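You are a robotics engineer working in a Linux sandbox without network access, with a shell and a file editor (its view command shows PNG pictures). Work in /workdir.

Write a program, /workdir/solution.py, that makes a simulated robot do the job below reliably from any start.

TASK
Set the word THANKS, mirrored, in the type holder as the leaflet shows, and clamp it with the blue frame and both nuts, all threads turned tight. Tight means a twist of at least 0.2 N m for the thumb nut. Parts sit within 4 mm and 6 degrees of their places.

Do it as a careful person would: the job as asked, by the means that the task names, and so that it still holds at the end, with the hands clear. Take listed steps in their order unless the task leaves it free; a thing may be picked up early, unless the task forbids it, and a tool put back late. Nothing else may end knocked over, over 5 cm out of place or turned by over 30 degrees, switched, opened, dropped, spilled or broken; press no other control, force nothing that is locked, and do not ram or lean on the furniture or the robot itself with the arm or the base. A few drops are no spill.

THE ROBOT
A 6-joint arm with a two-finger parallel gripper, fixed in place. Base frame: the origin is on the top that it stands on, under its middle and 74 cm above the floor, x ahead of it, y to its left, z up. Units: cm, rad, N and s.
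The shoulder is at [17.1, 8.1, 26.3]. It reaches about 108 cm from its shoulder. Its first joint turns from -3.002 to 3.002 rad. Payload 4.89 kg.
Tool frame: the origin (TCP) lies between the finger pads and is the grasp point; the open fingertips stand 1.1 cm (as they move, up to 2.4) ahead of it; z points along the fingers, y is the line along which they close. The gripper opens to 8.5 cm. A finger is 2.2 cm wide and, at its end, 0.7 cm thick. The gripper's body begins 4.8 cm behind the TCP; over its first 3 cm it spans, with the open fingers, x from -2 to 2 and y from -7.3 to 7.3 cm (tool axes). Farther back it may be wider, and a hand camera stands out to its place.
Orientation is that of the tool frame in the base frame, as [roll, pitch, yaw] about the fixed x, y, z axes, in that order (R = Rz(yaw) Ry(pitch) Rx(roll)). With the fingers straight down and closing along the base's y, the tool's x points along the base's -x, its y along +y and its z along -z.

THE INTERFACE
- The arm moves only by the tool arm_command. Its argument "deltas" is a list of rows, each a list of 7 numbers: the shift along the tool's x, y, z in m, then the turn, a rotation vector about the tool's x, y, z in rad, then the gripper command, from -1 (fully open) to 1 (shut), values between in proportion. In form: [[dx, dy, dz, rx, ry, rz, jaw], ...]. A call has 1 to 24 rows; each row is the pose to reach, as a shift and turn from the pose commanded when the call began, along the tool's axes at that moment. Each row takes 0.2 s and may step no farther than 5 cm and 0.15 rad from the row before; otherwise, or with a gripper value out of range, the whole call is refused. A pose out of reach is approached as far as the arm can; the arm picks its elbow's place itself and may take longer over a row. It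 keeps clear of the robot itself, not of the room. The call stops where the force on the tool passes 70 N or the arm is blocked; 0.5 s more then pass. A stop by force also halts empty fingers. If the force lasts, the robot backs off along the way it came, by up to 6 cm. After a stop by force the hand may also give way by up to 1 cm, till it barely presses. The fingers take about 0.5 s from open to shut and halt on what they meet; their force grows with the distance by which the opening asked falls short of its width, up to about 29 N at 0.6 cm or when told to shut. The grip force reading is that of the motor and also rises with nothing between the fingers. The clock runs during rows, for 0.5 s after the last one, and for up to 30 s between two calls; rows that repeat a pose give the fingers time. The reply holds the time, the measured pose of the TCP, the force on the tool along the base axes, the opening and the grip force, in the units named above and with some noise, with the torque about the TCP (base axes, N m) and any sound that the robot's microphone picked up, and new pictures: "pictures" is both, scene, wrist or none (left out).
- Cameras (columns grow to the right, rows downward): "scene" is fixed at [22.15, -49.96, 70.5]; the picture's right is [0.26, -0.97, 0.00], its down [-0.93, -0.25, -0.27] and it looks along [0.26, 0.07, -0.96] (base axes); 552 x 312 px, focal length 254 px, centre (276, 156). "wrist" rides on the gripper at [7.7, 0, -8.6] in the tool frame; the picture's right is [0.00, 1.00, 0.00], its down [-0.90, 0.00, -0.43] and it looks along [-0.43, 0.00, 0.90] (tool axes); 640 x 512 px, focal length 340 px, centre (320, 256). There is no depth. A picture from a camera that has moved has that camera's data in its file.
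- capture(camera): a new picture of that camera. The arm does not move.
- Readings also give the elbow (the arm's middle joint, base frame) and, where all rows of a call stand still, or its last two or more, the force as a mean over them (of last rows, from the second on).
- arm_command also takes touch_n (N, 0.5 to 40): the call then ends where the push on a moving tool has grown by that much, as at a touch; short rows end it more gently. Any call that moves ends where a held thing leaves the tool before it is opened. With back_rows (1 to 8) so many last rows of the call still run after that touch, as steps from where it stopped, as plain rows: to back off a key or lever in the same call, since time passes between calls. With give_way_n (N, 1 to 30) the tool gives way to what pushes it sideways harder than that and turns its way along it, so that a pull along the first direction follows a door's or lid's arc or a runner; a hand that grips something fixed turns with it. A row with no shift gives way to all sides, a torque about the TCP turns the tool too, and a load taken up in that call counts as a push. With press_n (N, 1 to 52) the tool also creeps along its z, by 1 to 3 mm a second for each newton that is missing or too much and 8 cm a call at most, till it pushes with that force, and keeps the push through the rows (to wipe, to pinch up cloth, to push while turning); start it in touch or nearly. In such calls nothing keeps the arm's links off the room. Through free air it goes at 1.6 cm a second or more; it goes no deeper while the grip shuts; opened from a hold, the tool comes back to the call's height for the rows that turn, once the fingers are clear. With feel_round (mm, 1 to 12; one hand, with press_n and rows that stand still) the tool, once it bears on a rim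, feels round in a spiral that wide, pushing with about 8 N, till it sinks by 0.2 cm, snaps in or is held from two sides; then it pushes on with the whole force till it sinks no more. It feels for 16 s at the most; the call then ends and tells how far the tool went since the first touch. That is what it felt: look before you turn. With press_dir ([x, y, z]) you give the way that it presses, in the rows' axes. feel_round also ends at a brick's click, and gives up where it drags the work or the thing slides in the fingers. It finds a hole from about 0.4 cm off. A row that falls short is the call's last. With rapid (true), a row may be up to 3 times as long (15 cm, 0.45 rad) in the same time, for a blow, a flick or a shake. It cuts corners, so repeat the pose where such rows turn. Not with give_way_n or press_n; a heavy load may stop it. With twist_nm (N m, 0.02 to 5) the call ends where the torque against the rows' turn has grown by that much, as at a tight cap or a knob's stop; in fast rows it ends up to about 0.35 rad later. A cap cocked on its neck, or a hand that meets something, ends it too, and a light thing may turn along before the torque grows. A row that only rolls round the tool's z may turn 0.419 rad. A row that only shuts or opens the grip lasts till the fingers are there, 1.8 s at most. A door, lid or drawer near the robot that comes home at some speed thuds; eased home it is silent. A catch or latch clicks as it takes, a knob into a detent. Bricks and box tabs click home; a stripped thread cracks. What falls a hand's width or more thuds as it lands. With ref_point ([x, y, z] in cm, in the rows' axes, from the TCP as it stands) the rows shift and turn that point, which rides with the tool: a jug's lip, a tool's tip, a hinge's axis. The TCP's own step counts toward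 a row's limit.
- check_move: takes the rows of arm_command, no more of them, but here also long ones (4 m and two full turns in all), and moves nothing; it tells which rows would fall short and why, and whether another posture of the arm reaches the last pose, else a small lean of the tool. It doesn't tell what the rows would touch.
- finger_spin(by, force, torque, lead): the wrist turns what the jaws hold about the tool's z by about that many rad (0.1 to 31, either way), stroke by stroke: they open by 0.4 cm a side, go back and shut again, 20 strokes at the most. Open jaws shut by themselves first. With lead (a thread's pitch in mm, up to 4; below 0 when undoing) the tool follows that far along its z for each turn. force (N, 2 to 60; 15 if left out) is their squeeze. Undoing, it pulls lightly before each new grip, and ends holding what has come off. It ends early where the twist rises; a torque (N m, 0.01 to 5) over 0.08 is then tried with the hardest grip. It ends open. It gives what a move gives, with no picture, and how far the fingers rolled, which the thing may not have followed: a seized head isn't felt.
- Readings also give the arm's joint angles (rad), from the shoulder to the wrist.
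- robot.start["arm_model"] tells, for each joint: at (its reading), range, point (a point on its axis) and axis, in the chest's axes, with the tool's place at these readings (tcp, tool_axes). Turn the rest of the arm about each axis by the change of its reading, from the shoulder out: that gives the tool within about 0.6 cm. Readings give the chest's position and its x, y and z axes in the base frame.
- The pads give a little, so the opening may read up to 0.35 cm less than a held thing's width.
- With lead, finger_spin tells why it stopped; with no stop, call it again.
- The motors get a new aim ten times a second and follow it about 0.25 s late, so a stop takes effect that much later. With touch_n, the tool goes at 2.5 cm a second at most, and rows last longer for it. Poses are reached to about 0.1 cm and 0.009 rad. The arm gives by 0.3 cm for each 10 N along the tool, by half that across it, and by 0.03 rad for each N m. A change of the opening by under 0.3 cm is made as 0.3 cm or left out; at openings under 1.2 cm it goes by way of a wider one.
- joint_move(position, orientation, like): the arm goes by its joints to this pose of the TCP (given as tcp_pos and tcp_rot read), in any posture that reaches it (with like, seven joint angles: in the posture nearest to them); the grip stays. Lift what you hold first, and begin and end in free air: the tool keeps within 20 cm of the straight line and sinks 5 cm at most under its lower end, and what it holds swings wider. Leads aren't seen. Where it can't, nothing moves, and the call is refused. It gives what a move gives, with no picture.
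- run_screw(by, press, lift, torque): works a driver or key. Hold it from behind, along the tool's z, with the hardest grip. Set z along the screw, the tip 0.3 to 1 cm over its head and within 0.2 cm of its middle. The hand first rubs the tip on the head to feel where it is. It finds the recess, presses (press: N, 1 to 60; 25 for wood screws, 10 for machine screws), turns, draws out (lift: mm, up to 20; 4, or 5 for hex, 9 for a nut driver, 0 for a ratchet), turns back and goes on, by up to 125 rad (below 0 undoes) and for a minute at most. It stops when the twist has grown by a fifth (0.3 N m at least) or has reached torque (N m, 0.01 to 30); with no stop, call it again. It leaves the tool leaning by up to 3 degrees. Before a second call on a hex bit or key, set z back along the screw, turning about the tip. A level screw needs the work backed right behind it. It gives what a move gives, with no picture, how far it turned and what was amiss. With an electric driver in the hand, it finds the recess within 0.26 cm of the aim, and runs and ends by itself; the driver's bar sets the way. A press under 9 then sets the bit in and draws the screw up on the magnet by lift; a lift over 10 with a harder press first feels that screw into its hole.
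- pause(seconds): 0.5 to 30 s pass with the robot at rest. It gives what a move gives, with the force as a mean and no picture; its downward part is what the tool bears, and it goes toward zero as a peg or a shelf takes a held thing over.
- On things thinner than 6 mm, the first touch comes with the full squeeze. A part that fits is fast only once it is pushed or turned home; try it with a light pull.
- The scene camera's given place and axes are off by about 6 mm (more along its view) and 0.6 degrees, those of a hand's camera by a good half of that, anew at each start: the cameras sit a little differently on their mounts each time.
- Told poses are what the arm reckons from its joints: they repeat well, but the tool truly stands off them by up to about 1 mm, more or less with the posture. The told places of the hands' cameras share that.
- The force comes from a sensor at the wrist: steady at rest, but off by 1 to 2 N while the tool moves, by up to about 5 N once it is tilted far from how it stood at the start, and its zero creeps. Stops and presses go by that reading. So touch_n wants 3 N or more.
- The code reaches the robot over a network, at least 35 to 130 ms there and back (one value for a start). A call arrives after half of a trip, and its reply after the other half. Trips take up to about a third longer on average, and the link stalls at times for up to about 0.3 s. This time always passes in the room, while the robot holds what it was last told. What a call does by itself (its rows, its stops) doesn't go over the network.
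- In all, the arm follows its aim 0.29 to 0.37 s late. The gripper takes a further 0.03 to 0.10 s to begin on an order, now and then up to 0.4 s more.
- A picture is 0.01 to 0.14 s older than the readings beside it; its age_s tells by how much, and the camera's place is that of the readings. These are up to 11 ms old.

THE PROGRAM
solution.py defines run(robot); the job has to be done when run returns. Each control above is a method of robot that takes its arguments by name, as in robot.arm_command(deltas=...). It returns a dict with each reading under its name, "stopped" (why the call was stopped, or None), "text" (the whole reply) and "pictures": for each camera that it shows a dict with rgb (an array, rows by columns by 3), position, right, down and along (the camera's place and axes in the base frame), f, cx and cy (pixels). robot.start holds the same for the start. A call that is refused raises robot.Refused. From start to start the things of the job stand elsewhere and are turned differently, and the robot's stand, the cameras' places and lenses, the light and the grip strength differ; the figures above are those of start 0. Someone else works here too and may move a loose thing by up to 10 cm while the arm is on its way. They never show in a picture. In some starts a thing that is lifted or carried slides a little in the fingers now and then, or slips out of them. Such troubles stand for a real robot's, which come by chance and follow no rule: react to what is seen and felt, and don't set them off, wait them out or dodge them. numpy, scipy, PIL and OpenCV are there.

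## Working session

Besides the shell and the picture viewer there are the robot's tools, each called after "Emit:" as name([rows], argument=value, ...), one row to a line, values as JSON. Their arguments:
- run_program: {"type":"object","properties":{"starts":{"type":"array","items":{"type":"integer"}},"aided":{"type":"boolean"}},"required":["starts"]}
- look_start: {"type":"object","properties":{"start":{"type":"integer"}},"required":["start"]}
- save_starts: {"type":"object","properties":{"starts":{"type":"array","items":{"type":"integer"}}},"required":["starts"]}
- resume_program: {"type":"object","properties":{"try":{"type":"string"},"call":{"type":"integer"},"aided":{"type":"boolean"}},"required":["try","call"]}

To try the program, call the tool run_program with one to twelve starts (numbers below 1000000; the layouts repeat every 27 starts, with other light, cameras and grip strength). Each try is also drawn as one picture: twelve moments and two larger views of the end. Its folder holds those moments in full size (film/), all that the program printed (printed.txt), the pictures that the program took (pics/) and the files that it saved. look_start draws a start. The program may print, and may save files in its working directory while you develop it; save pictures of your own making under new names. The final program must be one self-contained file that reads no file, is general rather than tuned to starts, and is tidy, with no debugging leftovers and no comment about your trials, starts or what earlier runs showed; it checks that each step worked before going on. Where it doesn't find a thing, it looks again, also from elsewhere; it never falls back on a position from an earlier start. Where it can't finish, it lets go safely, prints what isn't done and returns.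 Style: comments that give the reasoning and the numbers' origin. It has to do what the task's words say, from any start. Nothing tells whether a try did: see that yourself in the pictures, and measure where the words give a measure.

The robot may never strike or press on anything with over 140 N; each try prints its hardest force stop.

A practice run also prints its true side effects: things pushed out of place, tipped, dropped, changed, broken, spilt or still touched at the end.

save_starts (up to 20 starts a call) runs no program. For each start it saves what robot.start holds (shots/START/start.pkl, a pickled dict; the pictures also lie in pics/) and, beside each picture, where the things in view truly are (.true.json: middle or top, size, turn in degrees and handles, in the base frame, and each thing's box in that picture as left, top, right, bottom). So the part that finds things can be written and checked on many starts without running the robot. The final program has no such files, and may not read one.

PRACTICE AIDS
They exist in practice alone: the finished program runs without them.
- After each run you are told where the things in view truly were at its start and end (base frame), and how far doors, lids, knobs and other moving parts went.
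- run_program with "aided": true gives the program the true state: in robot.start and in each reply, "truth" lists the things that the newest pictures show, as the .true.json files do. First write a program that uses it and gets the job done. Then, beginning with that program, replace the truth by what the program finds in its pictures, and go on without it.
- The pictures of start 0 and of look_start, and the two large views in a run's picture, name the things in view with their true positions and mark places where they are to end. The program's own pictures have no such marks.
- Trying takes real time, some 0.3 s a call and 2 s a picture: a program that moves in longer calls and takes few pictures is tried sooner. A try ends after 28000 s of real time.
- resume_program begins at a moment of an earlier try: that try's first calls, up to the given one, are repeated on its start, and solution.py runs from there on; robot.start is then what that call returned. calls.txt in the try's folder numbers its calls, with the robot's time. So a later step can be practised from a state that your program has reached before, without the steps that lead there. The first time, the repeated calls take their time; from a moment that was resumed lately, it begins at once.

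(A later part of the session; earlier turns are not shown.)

```bash
cd /workdir; wc -l src/*.py; cat build.sh; cat src/a_geometry.py src/b_arm.py
```

```text
   131 src/a_geometry.py
   223 src/b_arm.py
   185 src/c_parts.py
   175 src/d_camera.py
   138 src/e_finding.py
   246 src/f_small.py
   157 src/g_grips.py
   334 src/h_bench.py
   408 src/i_job.py
  1997 total
#!/bin/bash
cd /workdir
if [ "$1" = final ]; then cat src/*.py | grep -v '#D$' > solution.py; else cat src/*.py rec.py > solution.py; fi
python3 -c "import ast;ast.parse(open('solution.py').read())"; python3 -m pyflakes solution.py 2>/dev/null | head; wc -l solution.py
"""Set THANKS, mirrored, in the type holder and clamp it with the frame and both nuts.

The leaflet's order: S and K, N and A, H and T, the spacer, the frame, the nuts.
Seen with the handle pointing away, S stands at the left end of the pocket, the
spacer at the right end, and the letters' heads point to the handle.

All things are found with the hand camera.  The fits leave about 0.5 mm of play,
so each part is lined up in a picture that shows it in the fingers together with
the holder.  Lengths are in cm, angles in rad, forces in N.
"""
import collections
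import functools
import itertools

import cv2
import numpy as np
from scipy.ndimage import gaussian_filter1d
from scipy.spatial.transform import Rotation

UP = np.array([0.0, 0.0, 1.0])
deg = np.radians


class Trouble(Exception):
    """A step cannot be done."""


class Mishap(Trouble):
    """A step went wrong in a way that a new try may mend."""


# ---------------------------------------------------------------- geometry

def turn(x=0.0, y=0.0, z=0.0):
    """The matrix of a rotation vector."""
    return cv2.Rodrigues(np.array([x, y, z], float))[0]


def turn_of(R):
    return Rotation.from_matrix(R).as_rotvec()


def norm(v):
    return float(np.linalg.norm(v))


def heading(v):
    return float(np.arctan2(v[1], v[0]))


def ring(count, start=0.0):
    """So many angles, evenly round the circle."""
    return start + np.arange(count) * 2 * np.pi / count


class Pose:
    """A rigid placement; `pose @ x` carries another pose, or points, along."""

    def __init__(self, p=(0, 0, 0), R=np.eye(3)):
        self.p, self.R = np.array(p, float), np.array(R, float)

    def __matmul__(self, other):
        if isinstance(other, Pose):
            return Pose(self @ other.p, self.R @ other.R)
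        return np.asarray(other, float) @ self.R.T + self.p

    def inv(self):
        return Pose(-self.R.T @ self.p, self.R.T)

    def nudged(self, step):
        """Shifted and turned by six numbers along the pose's own axes."""
        return self @ Pose(step[:3], turn(*step[3:]))

    def step_to(self, other):
        rel = self.inv() @ other
        return np.r_[rel.p, turn_of(rel.R)]

    def shifted(self, shift):
        return Pose(self.p + shift, self.R)

    def at_height(self, z):
        return Pose([self.p[0], self.p[1], z], self.R)

    def levelled(self):
        return flat(*self.p, self.yaw)

    @property
    def yaw(self):
        return heading(self.R[:, 0])

    @property
    def tilt(self):
        return float(np.arccos(np.clip(self.R[2, 2], -1, 1)))


def flat(x, y, z=0.0, yaw=0.0):
    return Pose([x, y, z], turn(z=yaw))


def fingers_down(yaw):
    """Tool axes with the fingers straight down and the camera towards yaw."""
    return turn(z=yaw) @ np.diag([1.0, -1.0, -1.0])


def box(x, y, z):
    """A box as its lowest and highest corner; a single number stands for plus and minus."""
    return np.array([(-s, s) if np.isscalar(s) else sorted(s) for s in (x, y, z)], float).T


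def corners(solid):
    return np.array(list(itertools.product(*solid.T)))


def placed(pose, solids):
    return [(pose, solid) for solid in solids]


def grown(solids, margin):
    return [(pose, solid + [[-margin], [margin]]) for pose, solid in solids]


def distance_to(points, solid):
    """Signed distance of points from a box."""
    d = np.maximum(solid[0] - points, points - solid[1])
    return np.linalg.norm(np.maximum(d, 0), axis=-1) + np.minimum(d.max(-1), 0)


def gap_between(points, solids):
    return min((distance_to(pose.inv() @ points, solid).min() for pose, solid in solids), default=np.inf)


# ---------------------------------------------------------------- the arm

# Link lengths as robot.start["arm_model"] gives them: the first axis at the
# shoulder's height, upper arm, forearm, and the wrist's three offsets.
SHOULDER = np.array([6.0, 0.0, 26.3])
UPPER_ARM, FOREARM, WRIST_SIDE, WRIST_OUT, WRIST_TO_TCP = 42.5, 39.2, 13.4, 10.0, 24.2
ELBOW_RANGE = (0.22, 2.80)   # a little inside the joint's 0.03 to 2.86
ROLL_LIMIT = 3.02            # the last joint ends at 3.05
# The robot's stand and the foot of the mast on it, measured in pictures.
PEDESTAL, MAST = box((-20, 15.3), (-22, 14.5), (0, 10)), np.array([-8.0, -16.7])
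# How near the robot lets itself come to the axes of mast and upper arm, as check_move tells.
MAST_RADIUS, HAND_TO_ARM, WRIST_TO_ARM = 3.5, 9.3, 7.6
WIDE = 8.5


def fingertip(opening):
    """How far the fingertips stand ahead of the TCP: they swing on a 5.7 cm link,
    from 1.1 cm when open to 2.4 cm when shut."""
    return 2.42 - 5.7 + np.sqrt(5.7 ** 2 - (opening / 2 - 0.63) ** 2)


def arm_axes(base, pitch):
    """Outward and sideways in the arm's plane, and the way of the wrist's middle link."""
    out = np.array([np.cos(base), np.sin(base), 0.0])
    return out, np.array([-out[1], out[0], 0.0]), out * np.cos(pitch) - UP * np.sin(pitch)


class Posture:
    """The elbow-up posture of a tool pose.  `wrist` is the tool's pitch in the arm's
    plane, its lean out of that plane and the last joint's angle."""

    def __init__(self, tool):
        x, z = tool.R[:, 0], tool.R[:, 2]
        self.centre = tool.p - WRIST_TO_TCP * z
        v = self.centre - SHOULDER
        base = heading(v) - np.arcsin(WRIST_SIDE / max(norm(v[:2]), WRIST_SIDE))
        pitch = np.arctan2(-z @ arm_axes(base, 0)[0], -z[2])
        out, self.side, self.link = arm_axes(base, pitch)
        roll = np.arctan2(np.cross(x, self.link) @ z, -self.link @ x)
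        self.wrist = np.array([pitch, -np.arcsin(np.clip(z @ self.side, -1, 1)), roll])
        v = v - WRIST_OUT * self.link
        cos = ((v @ out) ** 2 + v[2] ** 2 - UPPER_ARM ** 2 - FOREARM ** 2) / (2 * UPPER_ARM * FOREARM)
        self.bend = np.arccos(np.clip(cos, -1, 1))
        rise = np.arctan2(v @ out, v[2]) - np.arctan2(
            FOREARM * np.sin(self.bend), UPPER_ARM + FOREARM * np.cos(self.bend))
        self.elbow = SHOULDER + UPPER_ARM * (out * np.sin(rise) + UP * np.cos(rise))
        self.reachable = (ELBOW_RANGE[0] < self.bend < ELBOW_RANGE[1] and abs(roll) < ROLL_LIMIT
                          and abs(self.wrist[1]) < 1.1 and rise > -1.3)


def tool_from_wrist(p, wrist):
    """The inverse of Posture.wrist: the tool's pose at p."""
    pitch, lean, roll = wrist
    v = p - SHOULDER
    base = heading(v) - np.arcsin(np.clip((WRIST_SIDE - WRIST_TO_TCP * np.sin(lean)) / norm(v[:2]), -1, 1))
    _, side, link = arm_axes(base, pitch)
    z = np.cross(side, link) * np.cos(lean) - side * np.sin(lean)
    x = turn(*(z * roll)) @ -link
    return Pose(p, np.column_stack([x, np.cross(z, x), z]))


@functools.lru_cache(None)
def hand_balls(opening):
    """The hand as balls (x, y, z, radius) in the tool frame; sizes from the robot's
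    description and from pictures.  The fingers are exact, the rest has some margin."""
    o, tip = opening / 2, fingertip(opening)
    balls = [(x, s * (o + dy), tip - dz, 0.0) for s in (1, -1) for x in np.linspace(-1.1, 1.1, 5)
             for dy, dz in ((0, 0), (0.7, 0), (0, 0.7), (0.7, 0.7), (0, 1.3), (1.2, 1.3), (1.2, 2.2), (1.2, 3.1))]
    for s in (1, -1):
        balls += [(0, s * (o + 0.8), tip - 5.2, 1.9), (0, s * (4.4 + 0.2 * o), -6.5, 2.3), (0, s * 2, -7, 2.3)]
    balls += [(0, 0, -11.5, 4.2), (0, 0, -15.5, 4.6), (8.3, 0, -10.2, 3.0), (5, 0, -12, 2.5)]
    return np.array(balls)


class Room:
    """What the robot has to keep clear of: a floor, its stand and mast, its own upper arm
    and the given solids (pairs of pose and box)."""

    def __init__(self, solids, floor=0.0):
        poses, boxes = zip((Pose(), PEDESTAL), *solids)
        self.places, self.axes = np.array([[pose.p] for pose in poses]), np.array([pose.R for pose in poses])
        self.boxes, self.floor = np.array(boxes).transpose(1, 0, 2)[:, :, None], floor

    def clearance(self, tool, opening, load=np.zeros((0, 3))):
        """The least gap at this pose, far below zero if it is out of reach.  `load` is
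        points of a held part, in the tool frame."""
        posture = Posture(tool)
        if not posture.reachable:
            return -99.0
        hand = hand_balls(round(opening, 1))
        middle = posture.centre - WRIST_OUT * posture.link
        first = middle - WRIST_SIDE * posture.side
        wrist = [posture.centre + d * tool.R[:, 2] for d in (4, 0, -3)]
        wrist += [middle + d * posture.link for d in (5, 0, -2)]
        forearm = [first + d * posture.side for d in (9, 4.5, -2)]
        forearm += [first + t * (posture.elbow - first) for t in np.linspace(0, 1, 9)]
        points = np.vstack([tool @ load, tool @ hand[:, :3], wrist, forearm])
        # The links have a radius of 4 cm; the rest is margin.
        radii = np.r_[np.zeros(len(load)), hand[:, 3], [5.2] * len(wrist), [5.5] * len(forearm)]
        gaps = np.min([distance_to((points - self.places) @ self.axes, self.boxes).min(0), points[:, 2] - self.floor,
                       np.linalg.norm(points[:, :2] - MAST, axis=1) - MAST_RADIUS], axis=0) - radii
        # The upper arm swings in the same plane as the hand.
        upper = SHOULDER + WRIST_SIDE * posture.side + np.outer(np.linspace(0, 0.6, 5), posture.elbow - SHOULDER)
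        apart = (np.linalg.norm(points[:, None] - upper, axis=2).min(1) - radii)[:-len(forearm)]
        return min(gaps.min(), apart[:-len(wrist)].min() - HAND_TO_ARM, apart[-len(wrist):].min() - WRIST_TO_ARM)


def sweep(start, end, step, turn_step=0.13):
    """Poses along the straight line from start to end, one for each row.  The wrist's
    angles change evenly, so the last joint never passes through its stop."""
    w0, w1 = Posture(start).wrist, Posture(end).wrist
    count = max(1, int(np.ceil(norm(end.p - start.p) / step)), int(norm(turn_of(start.R.T @ end.R)) / turn_step))
    while True:
        poses = [tool_from_wrist(start.p + t * (end.p - start.p), w0 + t * (w1 - w0))
                 for t in np.linspace(0, 1, count + 1)]
        worst = max(norm(turn_of(a.R.T @ b.R)) for a, b in zip(poses, poses[1:]))
        if worst <= turn_step or count > 200:
            return poses[1:]
        count = max(count + 1, int(count * worst / turn_step))


def route(start, end, clearance):
    """Poses to go by in straight lines, ending with `end`.  Detours are grown from both
    ends: first lifts, then places drawn by lot.  Empty if there is no way."""
    ends = [(pose, max(0.7 - clearance(pose), 0)) for pose in (start, end)]

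    def free(pose):
        # 0.5 has to be left; near an end that has less, that much less.
        excuses = [lack * (1 - np.linalg.norm(near.step_to(pose) * [1, 1, 1, 6, 6, 6]) / 14) for near, lack in ends]
        return clearance(pose) + np.clip(max(excuses), 0, 6) > 0.5

    def clear(a, b):
        poses = sweep(a, b, 1.5, 0.08)
        return all(free(pose) for pose in poses[::4] + poses[2::4] + poses[1::2])

    def detours():
        for lift in (4, 9, 16, 26):
            for pose in (start, end):
                yield pose.shifted(UP * lift)
        lot = np.random.default_rng(0)
        wrists = np.array([Posture(pose).wrist for pose in (start, end)])
        for count in range(500):
            t, stray = lot.choice([0, 0.5, 1]), min(0.3 + count / 100, 1.3)
            p = start.p + t * (end.p - start.p) + stray * lot.uniform([-20, -20, -3], [20, 20, 22])
            wrist = wrists[0] + lot.choice([t, lot.random()]) * (wrists[1] - wrists[0])
            yield tool_from_wrist(p, wrist * [lot.random(), lot.random(), 1] + stray * lot.normal(0, [0.2, 0.1, 0.5]))

    if clear(start, end):
        return [end]
    trees = [[start]], [[end]]
    for via in detours():
        if free(via):
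            out, back = links = [next((path for path in tree[:12] if clear(path[-1], via)), None) for tree in trees]
            if out and back:
                return out[1:] + [via] + back[::-1]
            for tree, path in zip(trees, links):
                if path:
                    tree.append(path + [via])
    return []


class Arm:
    """Moves given as poses in the base frame, each from the last reading."""

    def __init__(self, robot):
        self.robot, self.reply, self.jaw = robot, robot.start, -1.0
        self.stalls = []   # places beyond which the arm would not go

    @property
    def tool(self):
        return Pose(self.reply["tcp_pos"], Rotation.from_euler("xyz", self.reply["tcp_rot"]).as_matrix())

    @property
    def opening(self):
        return self.reply["opening"]

    def send(self, poses, **options):
        """One call; tells why it was stopped, if it was."""
        tool = self.tool
        rows = [[*map(float, tool.step_to(pose) * [0.01, 0.01, 0.01, 1, 1, 1]), self.jaw] for pose in poses]
        self.reply = self.robot.arm_command(deltas=rows, **options)
        if any(key.startswith("out of reach") for key in self.reply):
            self.stalls.append(self.tool.p)
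            raise Mishap("the arm could not reach a pose")
        return self.reply["stopped"]

    def follow(self, poses, **options):
        """Any number of rows.  Each call starts from where the last one really ended."""
        for first in range(0, len(poses), 22):
            lead_in = sweep(self.tool, poses[first], 4.6, 0.135)
            if len(lead_in) > 3:
                raise Mishap("the arm strayed from its way")
            stopped = self.send(lead_in + poses[first + 1:first + 22], **options)
            if stopped:
                return stopped
        return None

    def line(self, target, step=3.0, **options):
        return self.follow(sweep(self.tool, target, step), **options)

    def settle(self, target):
        """A move ends up to 1 mm and 0.009 rad off; take that out by the readings."""
        for _ in range(4):
            miss = self.tool.step_to(target)
            if norm(miss[:3]) < 0.022 and norm(miss[3:]) < 0.002:
                return
            self.follow(sweep(self.tool, target, 1.0) + [target])

    def wait(self, rows=3, **options):
        return self.send([self.tool] * rows, **options)

    def set_opening(self, opening):
        jaw = float(np.clip(1 - 2 * opening / WIDE, -1, 1))
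        if jaw != self.jaw:
            self.jaw = jaw
            self.wait()

    def spin(self, angle, twist, pitch):
        """Run a nut along its thread; the fingers are left open."""
        self.reply = self.robot.finger_spin(by=angle, torque=twist, lead=pitch)
        self.jaw = 1 - 2 * self.opening / WIDE
```

```bash
cd /workdir; cat src/c_parts.py src/d_camera.py
```

```text
# ---------------------------------------------------------------- the parts
# All sizes were measured by fitting these outlines to close pictures from many sides.

def outline(points, z, spacing, margin=0.0):
    """Samples (place, direction) along a closed polygon at height z."""
    points = np.array(points, float)
    rows = []
    for a, b in zip(points, np.roll(points, -1, axis=0)):
        length = norm(b - a)
        count = int(round((length - 2 * margin) / spacing))
        for t in (np.arange(count) + 0.5) / max(count, 1):
            rows.append([*(a + (b - a) * (margin + t * (length - 2 * margin)) / length), z, *((b - a) / length), 0])
    return np.array(rows)


def rectangle(hx, hy):
    return [(hx, hy), (-hx, hy), (-hx, -hy), (hx, -hy)]


def circle(x, radius, z, count):
    return np.array([[x + radius * np.cos(a), radius * np.sin(a), z, -np.sin(a), np.cos(a), 0] for a in ring(count)])


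def uprights(hx, hy, heights):
    return np.array([[x, y, z, 0, 0, 1] for x, y in rectangle(hx, hy) for z in heights])


def rounded(radius):
    """Half sizes of three crossed rectangles that nearly fill a circle."""
    return radius * np.array([(0.97, 0.39), (0.74, 0.74), (0.39, 0.97)])


def walls(outer_x, outer_y, inner_x, inner_y, z):
    """A plate with a rectangular opening, as four boxes."""
    return ([box(outer_x, (s * inner_y, s * outer_y), z) for s in (1, -1)]
            + [box((s * inner_x, s * outer_x), outer_y, z) for s in (1, -1)])


class Shape:
    """A part's edges and the boxes that it fills.  `bold` edges are plain in any light
    and lead the fit; `bright` edges are bold ones with the brighter side to their left;
    `rods` are pairs of samples along an axis and a radius, and their outlines are bold too.
    The parts that are handled also have a colour, a height, the width by which they are
    set, and the turns about their z that leave them looking the same."""

    def __init__(self, name, solids, bold=(), fine=(), bright=(), rods=(),
                 colour=None, top=0.0, width=0.0, turns=(0.0,)):
        self.name, self.colour, self.top, self.width, self.turns = name, colour, top, width, turns
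        groups = [(g, kind, 0.0) for kind, gs in enumerate((fine, bold, bright)) for g in gs]
        groups += [(axis, 1, side * radius) for axis, radius in rods for side in (1, -1)]
        self.edges = np.vstack([g for g, _, _ in groups])
        self.kind, self.aside = np.vstack([[(kind, aside)] * len(g) for g, kind, aside in groups]).T
        self.solids = self.hides = solids

    @property
    def points(self):
        """Points all over the part and in its midst."""
        return np.vstack([*map(corners, self.solids), np.mean(self.solids, axis=1), self.edges[:, :3]])


POCKET_X, POCKET_Y, POCKET_FLOOR, PLATE_TOP = 6.53, 1.55, 0.8, 1.4
STUD_X, STUD_TOP = 10.45, 3.2
STUDS = [("S", -STUD_X), ("spacer", STUD_X)]
HOLDER_RIM = outline(rectangle(12.47, 2.93), 0.76, 0.4, 0.25)
STUD_TIPS = [circle(s * STUD_X, 0.195, 3.13, 10) for s in (1, -1)]
HANDLE = np.array([[0, y, 1.05, 0, 1, 0] for y in np.linspace(7.7, 12.7, 16)]), 1.03
FERRULE = box(0.95, (5.6, 6.6), (0.1, 2.0))   # of brass, like the letters
HANDLE_SOLIDS = [box(x, (5.6, 13.5), (1.05 - z, 1.05 + z)) for x, z in rounded(1.1)]
HOLDER = Shape(
    "holder",   # the handle, its stem and lug, the base, the plate, the studs
    HANDLE_SOLIDS + [box(0.38, (3.8, 5.6), (0, 1.4)), box(1.0, (2.9, 4.4), (0, 0.9)), box(12.4, 2.9, (0, 0.75))]
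    + walls(12.07, 2.11, POCKET_X, POCKET_Y, (0, PLATE_TOP))
    + [box((s * STUD_X - 0.3, s * STUD_X + 0.3), 0.3, (0, 3.1)) for s in (1, -1)],
    bold=[HOLDER_RIM], rods=[HANDLE],
    fine=[outline(rectangle(12.07, 2.11), PLATE_TOP, 0.5, 0.25)] + STUD_TIPS
    + [outline(rectangle(POCKET_X, POCKET_Y), z, 0.35, 0.2) for z in (PLATE_TOP, POCKET_FLOOR)])
HOLDER.hides = HOLDER.solids[len(HANDLE_SOLIDS):]

FRAME_LAID, FRAME_SEAT = 1.2, 1.45   # its underside on its wooden rest and on the holder
FRAME = Shape(
    "frame", walls(11.8, 2.0, 6.57, 1.16, (0, 0.43)), colour="blue", top=0.5, width=4.0, turns=ring(2),
    bold=[outline(rectangle(11.87, 2.02), 0.44, 0.4, 0.25), outline(rectangle(6.57, 1.16), 0.44, 0.35, 0.2)],
    fine=[outline(rectangle(11.8, 2.0), 0, 0.5, 0.25), outline(rectangle(6.57, 1.16), 0, 0.5, 0.2)]
    + [circle(s * STUD_X, 0.336, 0.44, 14) for s in (1, -1)])

REST_SOLIDS = [box(8.4, 1.1, (0, 1.15))] + [box((s * 7.0, s * 8.4), 3.5, (0, 1.15)) for s in (1, -1)]

NUT_RADIUS, NUT_HIGH, BOSS_HIGH = 1.29, 1.3, 0.3   # a knurled disc with a boss under it
NUT_START, NUT_SEAT = 2.53, 1.95   # its underside where the thread begins, and on the frame
NUT = Shape(
    "nut", [box(x, y, (BOSS_HIGH, NUT_HIGH)) for x, y in rounded(NUT_RADIUS)] + [box(0.6, 0.6, (0, BOSS_HIGH))],
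    colour="steel", top=NUT_HIGH, width=2 * NUT_RADIUS, turns=ring(24),
    bold=[circle(0, NUT_RADIUS, NUT_HIGH, 40), circle(0, 0.32, NUT_HIGH, 20), circle(0, 0.32, 0, 20)])
# The disc's lower edge is dim on a nut that stands upright, but shows one that has tumbled.
WHOLE_NUT = Shape("nut", NUT.solids, bold=[NUT.edges], fine=[circle(0, NUT_RADIUS, BOSS_HIGH, 40)], top=NUT_HIGH)

BOARD_FLOOR = 0.8   # the wooden board; the rims on two of its sides are 1.2 high
BOARD = Shape(
    "board", [box(10.5, 9.5, (0, BOARD_FLOOR))] + [box((s * 9.8, s * 10.5), 9.5, (0, 1.2)) for s in (1, -1)],
    bold=[outline(rectangle(10.5, 9.5), 0.9, 0.8, 0.5)])

# The leaflet stands on its front edge, along x, and leans back towards +y on two props.
LEAFLET_SHEET = Pose(R=turn(x=-np.arctan2(16, 26.5)))
LEAFLET = Shape("leaflet", [], bold=[outline([(21, 31), (-21, 31), (-21, 0), (21, 0)], 0, 1.0, 0.5)])
LEAFLET.edges = np.hstack([(LEAFLET_SHEET @ Pose(R=turn(x=np.pi / 2))) @ part for part in np.hsplit(LEAFLET.edges, 2)])
LEAFLET_SOLIDS = [(LEAFLET_SHEET, box(21, (0, 0.6), (0, 31))), (Pose(), box(21, (0, 19.3), (0, 0.5))),
                  (Pose(), box(15, (6, 19.3), (0, 9))), (Pose(), box(15, (11, 19.3), (0, 18)))]

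# The faces of the type, mirrored as they are cast, in tenths of a mm; the head is
# towards +y.  Outlines run anticlockwise, the A's hole clockwise.
HALF_S = [(-57, 50), (-34, 33), (-25, 44), (-14, 49), (0, 51), (12, 50), (22, 46), (30, 37), (30, 30), (22, 22),
          (13, 18), (-24, 12), (-42, 2), (-56, -13), (-62, -33), (-56, -54), (-40, -71), (-22, -79), (0, -82),
          (24, -78), (45, -67)]
FACES = {
    "S": [HALF_S + [(-x, -y) for x, y in HALF_S]],
    "K": [[(-79, 82), (-3, 12), (-79, -77), (-79, -82), (-42, -82), (21, -9), (48, -33), (48, -82), (79, -82),
           (79, 82), (48, 82), (48, 10), (-35, 82)]],
    "N": [[(94, 82), (53, 82), (-63, -45), (-63, 82), (-94, 82), (-94, -82), (-53, -82), (63, 45), (63, -82),
           (94, -82)]],
    "A": [[(-20, 82), (-85, -82), (-52, -82), (-37, -47), (37, -47), (52, -82), (85, -82), (20, 82)],
          [(0, 50), (25, -16), (-25, -16)]],
    "H": [[(90, 82), (58, 82), (58, 15), (-58, 15), (-58, 82), (-90, 82), (-90, -82), (-58, -82), (-58, -15),
           (58, -15), (58, -82), (90, -82)]],
    "T": [[(74, 82), (-74, 82), (-74, 51), (-16, 51), (-16, -82), (16, -82), (16, 51), (74, 51)]],
    "E": [[(59, 82), (-59, 82), (-59, 51), (27, 51), (27, 15), (-44, 15), (-44, -16), (27, -16), (27, -51),
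           (-59, -51), (-59, -82), (59, -82)]],
    "L": [[(54, 82), (22, 82), (22, -51), (-54, -51), (-54, -82), (54, -82)]],
}
FOOT_Y, FOOT_HIGH, BODY_Y, FACE_Z = 1.5, 0.6, 1.1, 2.5


class Sort(Shape):
    """A piece of type: a foot that fills the pocket's width, a narrower body that the
    frame's window goes over, and, but for the spacer, a raised face on a dark ground."""

    def __init__(self, name, width, top):
        self.half = h = width / 2
        self.face = [np.array(line) / 100 for line in FACES.get(name, [])]
        body = [outline(rectangle(h, FOOT_Y - 0.01), z, 0.2, 0.15) for z in (0.03, FOOT_HIGH - 0.03)]
        body += [outline(rectangle(h - 0.01, BODY_Y - 0.01), top - 0.06, 0.2, 0.15),
                 uprights(h - 0.01, BODY_Y - 0.01, np.arange(0.85, top - 0.2, 0.2)),
                 uprights(h - 0.01, FOOT_Y - 0.01, (0.2, 0.4))]
        face = [outline(line, FACE_Z, 0.14) for line in self.face]
        edges = dict(fine=body, bright=face) if face else dict(bold=body)
        super().__init__(name, [box(h, FOOT_Y, (0, FOOT_HIGH)), box(h, BODY_Y, (0, top))], **edges,
                         colour="steel" if name == "spacer" else "brass", top=top, width=2 * BODY_Y,
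                         turns=ring(2 if name in ("S", "N", "H") or not face else 1))
        self.hides = [box(h - 0.02, FOOT_Y - 0.02, (0.04, FOOT_HIGH - 0.04)),
                      box(h - 0.02, BODY_Y - 0.02, (0.04, top - 0.07))]


SORTS = {name: Sort(name, width, 2.3) for name, width in
         dict(S=1.6, K=1.9, N=2.2, A=2.0, H=2.1, T=1.8, E=1.5, L=1.4).items()}
SORTS["spacer"] = Sort("spacer", 1.2, 2.1)
BLANKS = {name: Sort("letter", 2 * SORTS[name].half, 2.35) for name in FACES}   # for faces that cannot be read
ROW = ["S", "K", "N", "A", "H", "T", "spacer"]   # along the holder's x; the handle is towards +y
ROW_X = {name: -6.5 + sum(2 * SORTS[other].half for other in ROW[:i]) + SORTS[name].half for i, name in enumerate(ROW)}

# The frame hides the pocket; the faces of the set letters are the plainest marks then.
FRAMED = Shape(
    "holder", HOLDER.hides, bold=[HOLDER_RIM], rods=[HANDLE],
    bright=[SORTS[name].edges[SORTS[name].kind == 2] + [x, 0, POCKET_FLOOR, 0, 0, 0] for name, x in ROW_X.items()
            if name in FACES],
    fine=STUD_TIPS + [outline(rectangle(11.87, 2.02), FRAME_SEAT + 0.44, 0.4, 0.25)])


class Piece:
    """A part at a pose; `merit` is how well its shape met the pictures there."""

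    def __init__(self, shape, pose, merit=0.0):
        self.shape, self.pose, self.merit = shape, pose, merit
        self.name = shape.name

    @property
    def centre(self):
        return self.pose @ [0, 0, self.shape.top / 2]

    @property
    def solids(self):
        return placed(self.pose, self.shape.solids)

    def carried_by(self, pose):
        return Piece(self.shape, pose @ self.pose, self.merit)


# ---------------------------------------------------------------- the hand camera

CAMERA_TILT = np.arctan2(0.43, 0.9025)
TOLD_MOUNT = Pose([7.68, 0, -8.6], turn(y=-CAMERA_TILT) @ turn(z=np.pi / 2))


def hand_boxes(opening):
    """What the camera sees of the fingers and their links, in the tool frame."""
    o, tip = opening / 2, fingertip(opening)
    parts = [(1.1, (o, o + 0.7), (tip - 4.3, tip)), (1.1, (o + 0.3, o + 1.25), (tip - 4.3, tip - 1.2)),
             (1.6, (o, o + 2.4), (tip - 7, tip - 3.9)), (1.6, (o, o + 4), (-7.5, tip - 4.7)),
             (1.6, (o, 7.3), (-7.5, -4.5)), (2.0, (0, o), (-7.5, -5.2))]
    return [box(x, (s * y[0], s * y[1]), z) for x, y, z in parts for s in (1, -1)]


def hidden(points, eye, solids):
    """Which points have a box between them and the eye."""
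    out = np.zeros(len(points), bool)
    for pose, solid in solids:
        start, way = (points - pose.p) @ pose.R, (eye - points) @ pose.R + 1e-9
        low, high = (solid[0] + 0.004 - start) / way, (solid[1] - 0.004 - start) / way
        enter, leave = np.minimum(low, high).max(1), np.maximum(low, high).min(1)
        out |= (enter < leave) & (leave > 0) & (enter < 1)
    return out


class View:
    """A picture of the hand camera and where it was taken."""

    def __init__(self, picture, tool, opening, mount):
        self.image = picture["rgb"].astype(np.float32)
        self.f, self.centre = picture["f"], np.array([picture["cx"], picture["cy"]]) - 0.5
        self.size = np.array(self.image.shape[1::-1])
        self.tool, self.hand = tool, placed(tool, hand_boxes(opening))
        self.colours, self.parts = {}, {}
        self.remount(mount)

    def remount(self, mount):
        self.camera = self.tool @ mount
        self.blocked = self.cover(self.hand, 5)

    def project(self, points):
        q = (np.asarray(points) - self.camera.p) @ self.camera.R
        return self.centre + self.f * q[..., :2] / np.maximum(q[..., 2:], 0.5)

    def ground(self):
        """For each pixel: the x and y at which its ray meets the table's level."""
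        slopes = (np.dstack(np.meshgrid(*map(np.arange, self.size))) - self.centre) / self.f
        rays = slopes @ self.camera.R[:, :2].T + self.camera.R[:, 2]
        return self.camera.p[:2] + rays[..., :2] * self.camera.p[2] / np.maximum(-rays[..., 2:], 1e-3)

    def in_picture(self, pixels, margin=4):
        return ((pixels > margin) & (pixels < self.size - 1 - margin)).all(-1)

    def shows(self, point, hiders=()):
        point = np.reshape(point, (1, 3))
        return bool(self.in_picture(self.project(point), 15)[0]
                    and not hidden(point, self.camera.p, self.hand + list(hiders))[0])

    def sample(self, pixels, image=None, method=cv2.INTER_LINEAR):
        pixels = pixels.astype(np.float32)
        return cv2.remap(self.image if image is None else image, pixels[..., 0], pixels[..., 1], method,
                         borderMode=cv2.BORDER_REPLICATE)

    def cover(self, solids, grow=0):
        """The mask of the pixels that these boxes fill, grown or shrunk by so many."""
        mask = np.zeros(self.image.shape[:2], np.uint8)
        for pose, solid in solids:
            hull = cv2.convexHull(np.round(self.project(pose @ corners(solid)) * 8).astype(np.int32))
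            cv2.fillConvexPoly(mask, hull, 1, shift=3)
        return (cv2.dilate if grow > 0 else cv2.erode)(mask, np.ones((2 * abs(grow) + 1,) * 2, np.uint8)) > 0


class Match:
    """A shape's edges looked up in a view, within `reach` pixels across each edge."""

    def __init__(self, view, shape, pose, reach, hiders=(), least_kind=0):
        points, ways = pose @ shape.edges[:, :3], shape.edges[:, 3:] @ pose.R.T
        aside = np.cross(ways, points - view.camera.p)
        points = points + aside * (shape.aside / (np.linalg.norm(aside, axis=1) + 1e-9))[:, None]
        pixels = view.project(points)
        keep = (shape.kind >= least_kind) & view.in_picture(pixels, reach + 3)
        keep &= ~hidden(points, view.camera.p, placed(pose, shape.hides) + view.hand + list(hiders))
        points, ways, pixels, self.kind = points[keep], ways[keep], pixels[keep], shape.kind[keep]
        self.miss = self.weight = np.zeros(0)
        self.by_pose = self.by_camera = np.zeros((0, 6))
        if not keep.any():
            return
        along = view.project(points + 0.01 * ways) - pixels
        along /= np.linalg.norm(along, axis=1, keepdims=True) + 1e-9
        across = np.c_[along[:, 1], -along[:, 0]]   # to the left of the edge, as seen
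        steps = np.arange(-reach - 2, reach + 2.01, 0.5)
        line = pixels[:, None] + steps[None, :, None] * across[:, None]
        profile = sum(view.sample(line + side * along[:, None], method=cv2.INTER_CUBIC) for side in (-1.2, 0, 1.2)) / 3
        slope = 2 * gaussian_filter1d(profile, 1.2, axis=1, order=1, mode="nearest")
        strength = np.where(self.kind[:, None] == 2, slope.sum(2) / np.sqrt(3), np.linalg.norm(slope, axis=2))
        inner = strength[:, 1:-1]
        peaks = (inner >= strength[:, :-2]) & (inner > strength[:, 2:]) & (abs(steps[1:-1]) <= reach)
        merit = inner * peaks * np.exp(-(steps[1:-1] / reach) ** 2)
        rows, best = np.arange(len(points)), merit.argmax(1) + 1
        a, b, c = (strength[rows, best + i] for i in (-1, 0, 1))
        found = merit.max(1) > 0
        self.miss = np.where(found, steps[best] + 0.25 * (a - c) / np.minimum(a - 2 * b + c, -1e-6), 0.0)
        self.weight = found * np.clip((b - 2) / (2 + 0.08 * profile.mean((1, 2))), 0, 1)
        # How the edge moves across itself with a shift and turn of the part or the camera.
        q = (points - view.camera.p) @ view.camera.R
        g = view.f / q[:, 2:] * np.c_[across, -(across * q[:, :2]).sum(1) / q[:, 2]]
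        self.by_camera = -np.c_[g, np.cross(q, g)]
        g = g @ view.camera.R.T
        self.by_pose = np.c_[g, np.cross(points - pose.p, g)]

    def agreement(self):
        """For each edge sample: 1 where a clear edge lies right on it."""
        return self.weight * np.exp(-(self.miss / 1.0) ** 2)


def robust_step(slopes, misses, weights, offset, spread, reach):
    """The least-squares step that outliers cannot pull far; `offset` is how far the
    unknowns already are from what was expected, within about `spread`."""
    step, scale = np.zeros(len(spread)), max(0.5, reach / 3)
    for i in range(4):
        # Neighbouring samples err together, so each counts as good to a pixel only.
        w = weights / (1 + ((misses - slopes @ step) / (scale * (2 if i == 0 else 1))) ** 2)
        step = np.linalg.solve(slopes.T @ (slopes * w[:, None]) + np.diag(1 / spread ** 2),
                               slopes.T @ (w * misses) - offset / spread ** 2)
    return step


def lying(shift, turning):
    """How well a thing's pose is known when it lies on a level of known height."""
    return np.array([shift, shift, 1e-3, 1e-4, 1e-4, turning])


def fit(views, shape, start, spread, reaches, hiders=(), axes=np.eye(3)):
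    """Pull a shape onto the edges in the views, the search narrowing as `reaches` says.
    `spread` is the start's uncertainty along and about `axes`.  Returns the pose and
    the share of the bold edges that were met."""
    pose, basis = start, np.kron(np.eye(2), axes)
    for reach in reaches:
        matches = [Match(view, shape, pose, reach, hiders, int(reach > 3)) for view in views]
        offset = np.r_[pose.p - start.p, turn_of(pose.R @ start.R.T)] @ basis
        step = basis @ robust_step(
            np.vstack([m.by_pose for m in matches]) @ basis, np.concatenate([m.miss for m in matches]),
            np.concatenate([m.weight for m in matches]), offset, np.asarray(spread, float), reach)
        pose = Pose(pose.p + step[:3], turn(*step[3:]) @ pose.R)
    met = np.concatenate([Match(view, shape, pose, 2, hiders, 1).agreement() for view in views])
    return pose, float(met.mean()) if len(met) >= 12 else 0.0


def calibrate(views, things):
    """Find the camera's true place on the hand, which is some 5 mm off the told one.
    `things` are pairs of shape and rough pose, lying at known heights; only the right
    mount makes all views agree on them.  Returns the mount and the things' poses."""
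    mount, poses = TOLD_MOUNT, [pose for _, pose in things]
    spread = np.r_[[0.4] * 3, [0.008] * 3, np.tile(lying(3.0, 0.3), len(things))]
    for reach in (24, 16, 12, 12, 8, 8, 6, 4, 3, 2, 2):
        slopes, misses, weights = [], [], []
        for view in views:
            view.remount(mount)
            for i, (shape, _) in enumerate(things):
                m = Match(view, shape, poses[i], reach, least_kind=int(reach > 3))
                block = np.zeros((len(m.miss), len(spread)))
                block[:, :6], block[:, 6 + 6 * i:12 + 6 * i] = m.by_camera, m.by_pose
                slopes.append(block)
                misses.append(m.miss)
                weights.append(m.weight)
        offset = np.r_[TOLD_MOUNT.step_to(mount), np.zeros(6 * len(things))]
        step = robust_step(np.vstack(slopes), np.concatenate(misses), np.concatenate(weights), offset, spread, reach)
        mount = mount.nudged(step[:6])
        poses = [Pose(pose.p + s[:3], turn(*s[3:]) @ pose.R) for pose, s in zip(poses, step[6:].reshape(-1, 6))]
    for view in views:
        view.remount(mount)
    return mount, poses
```

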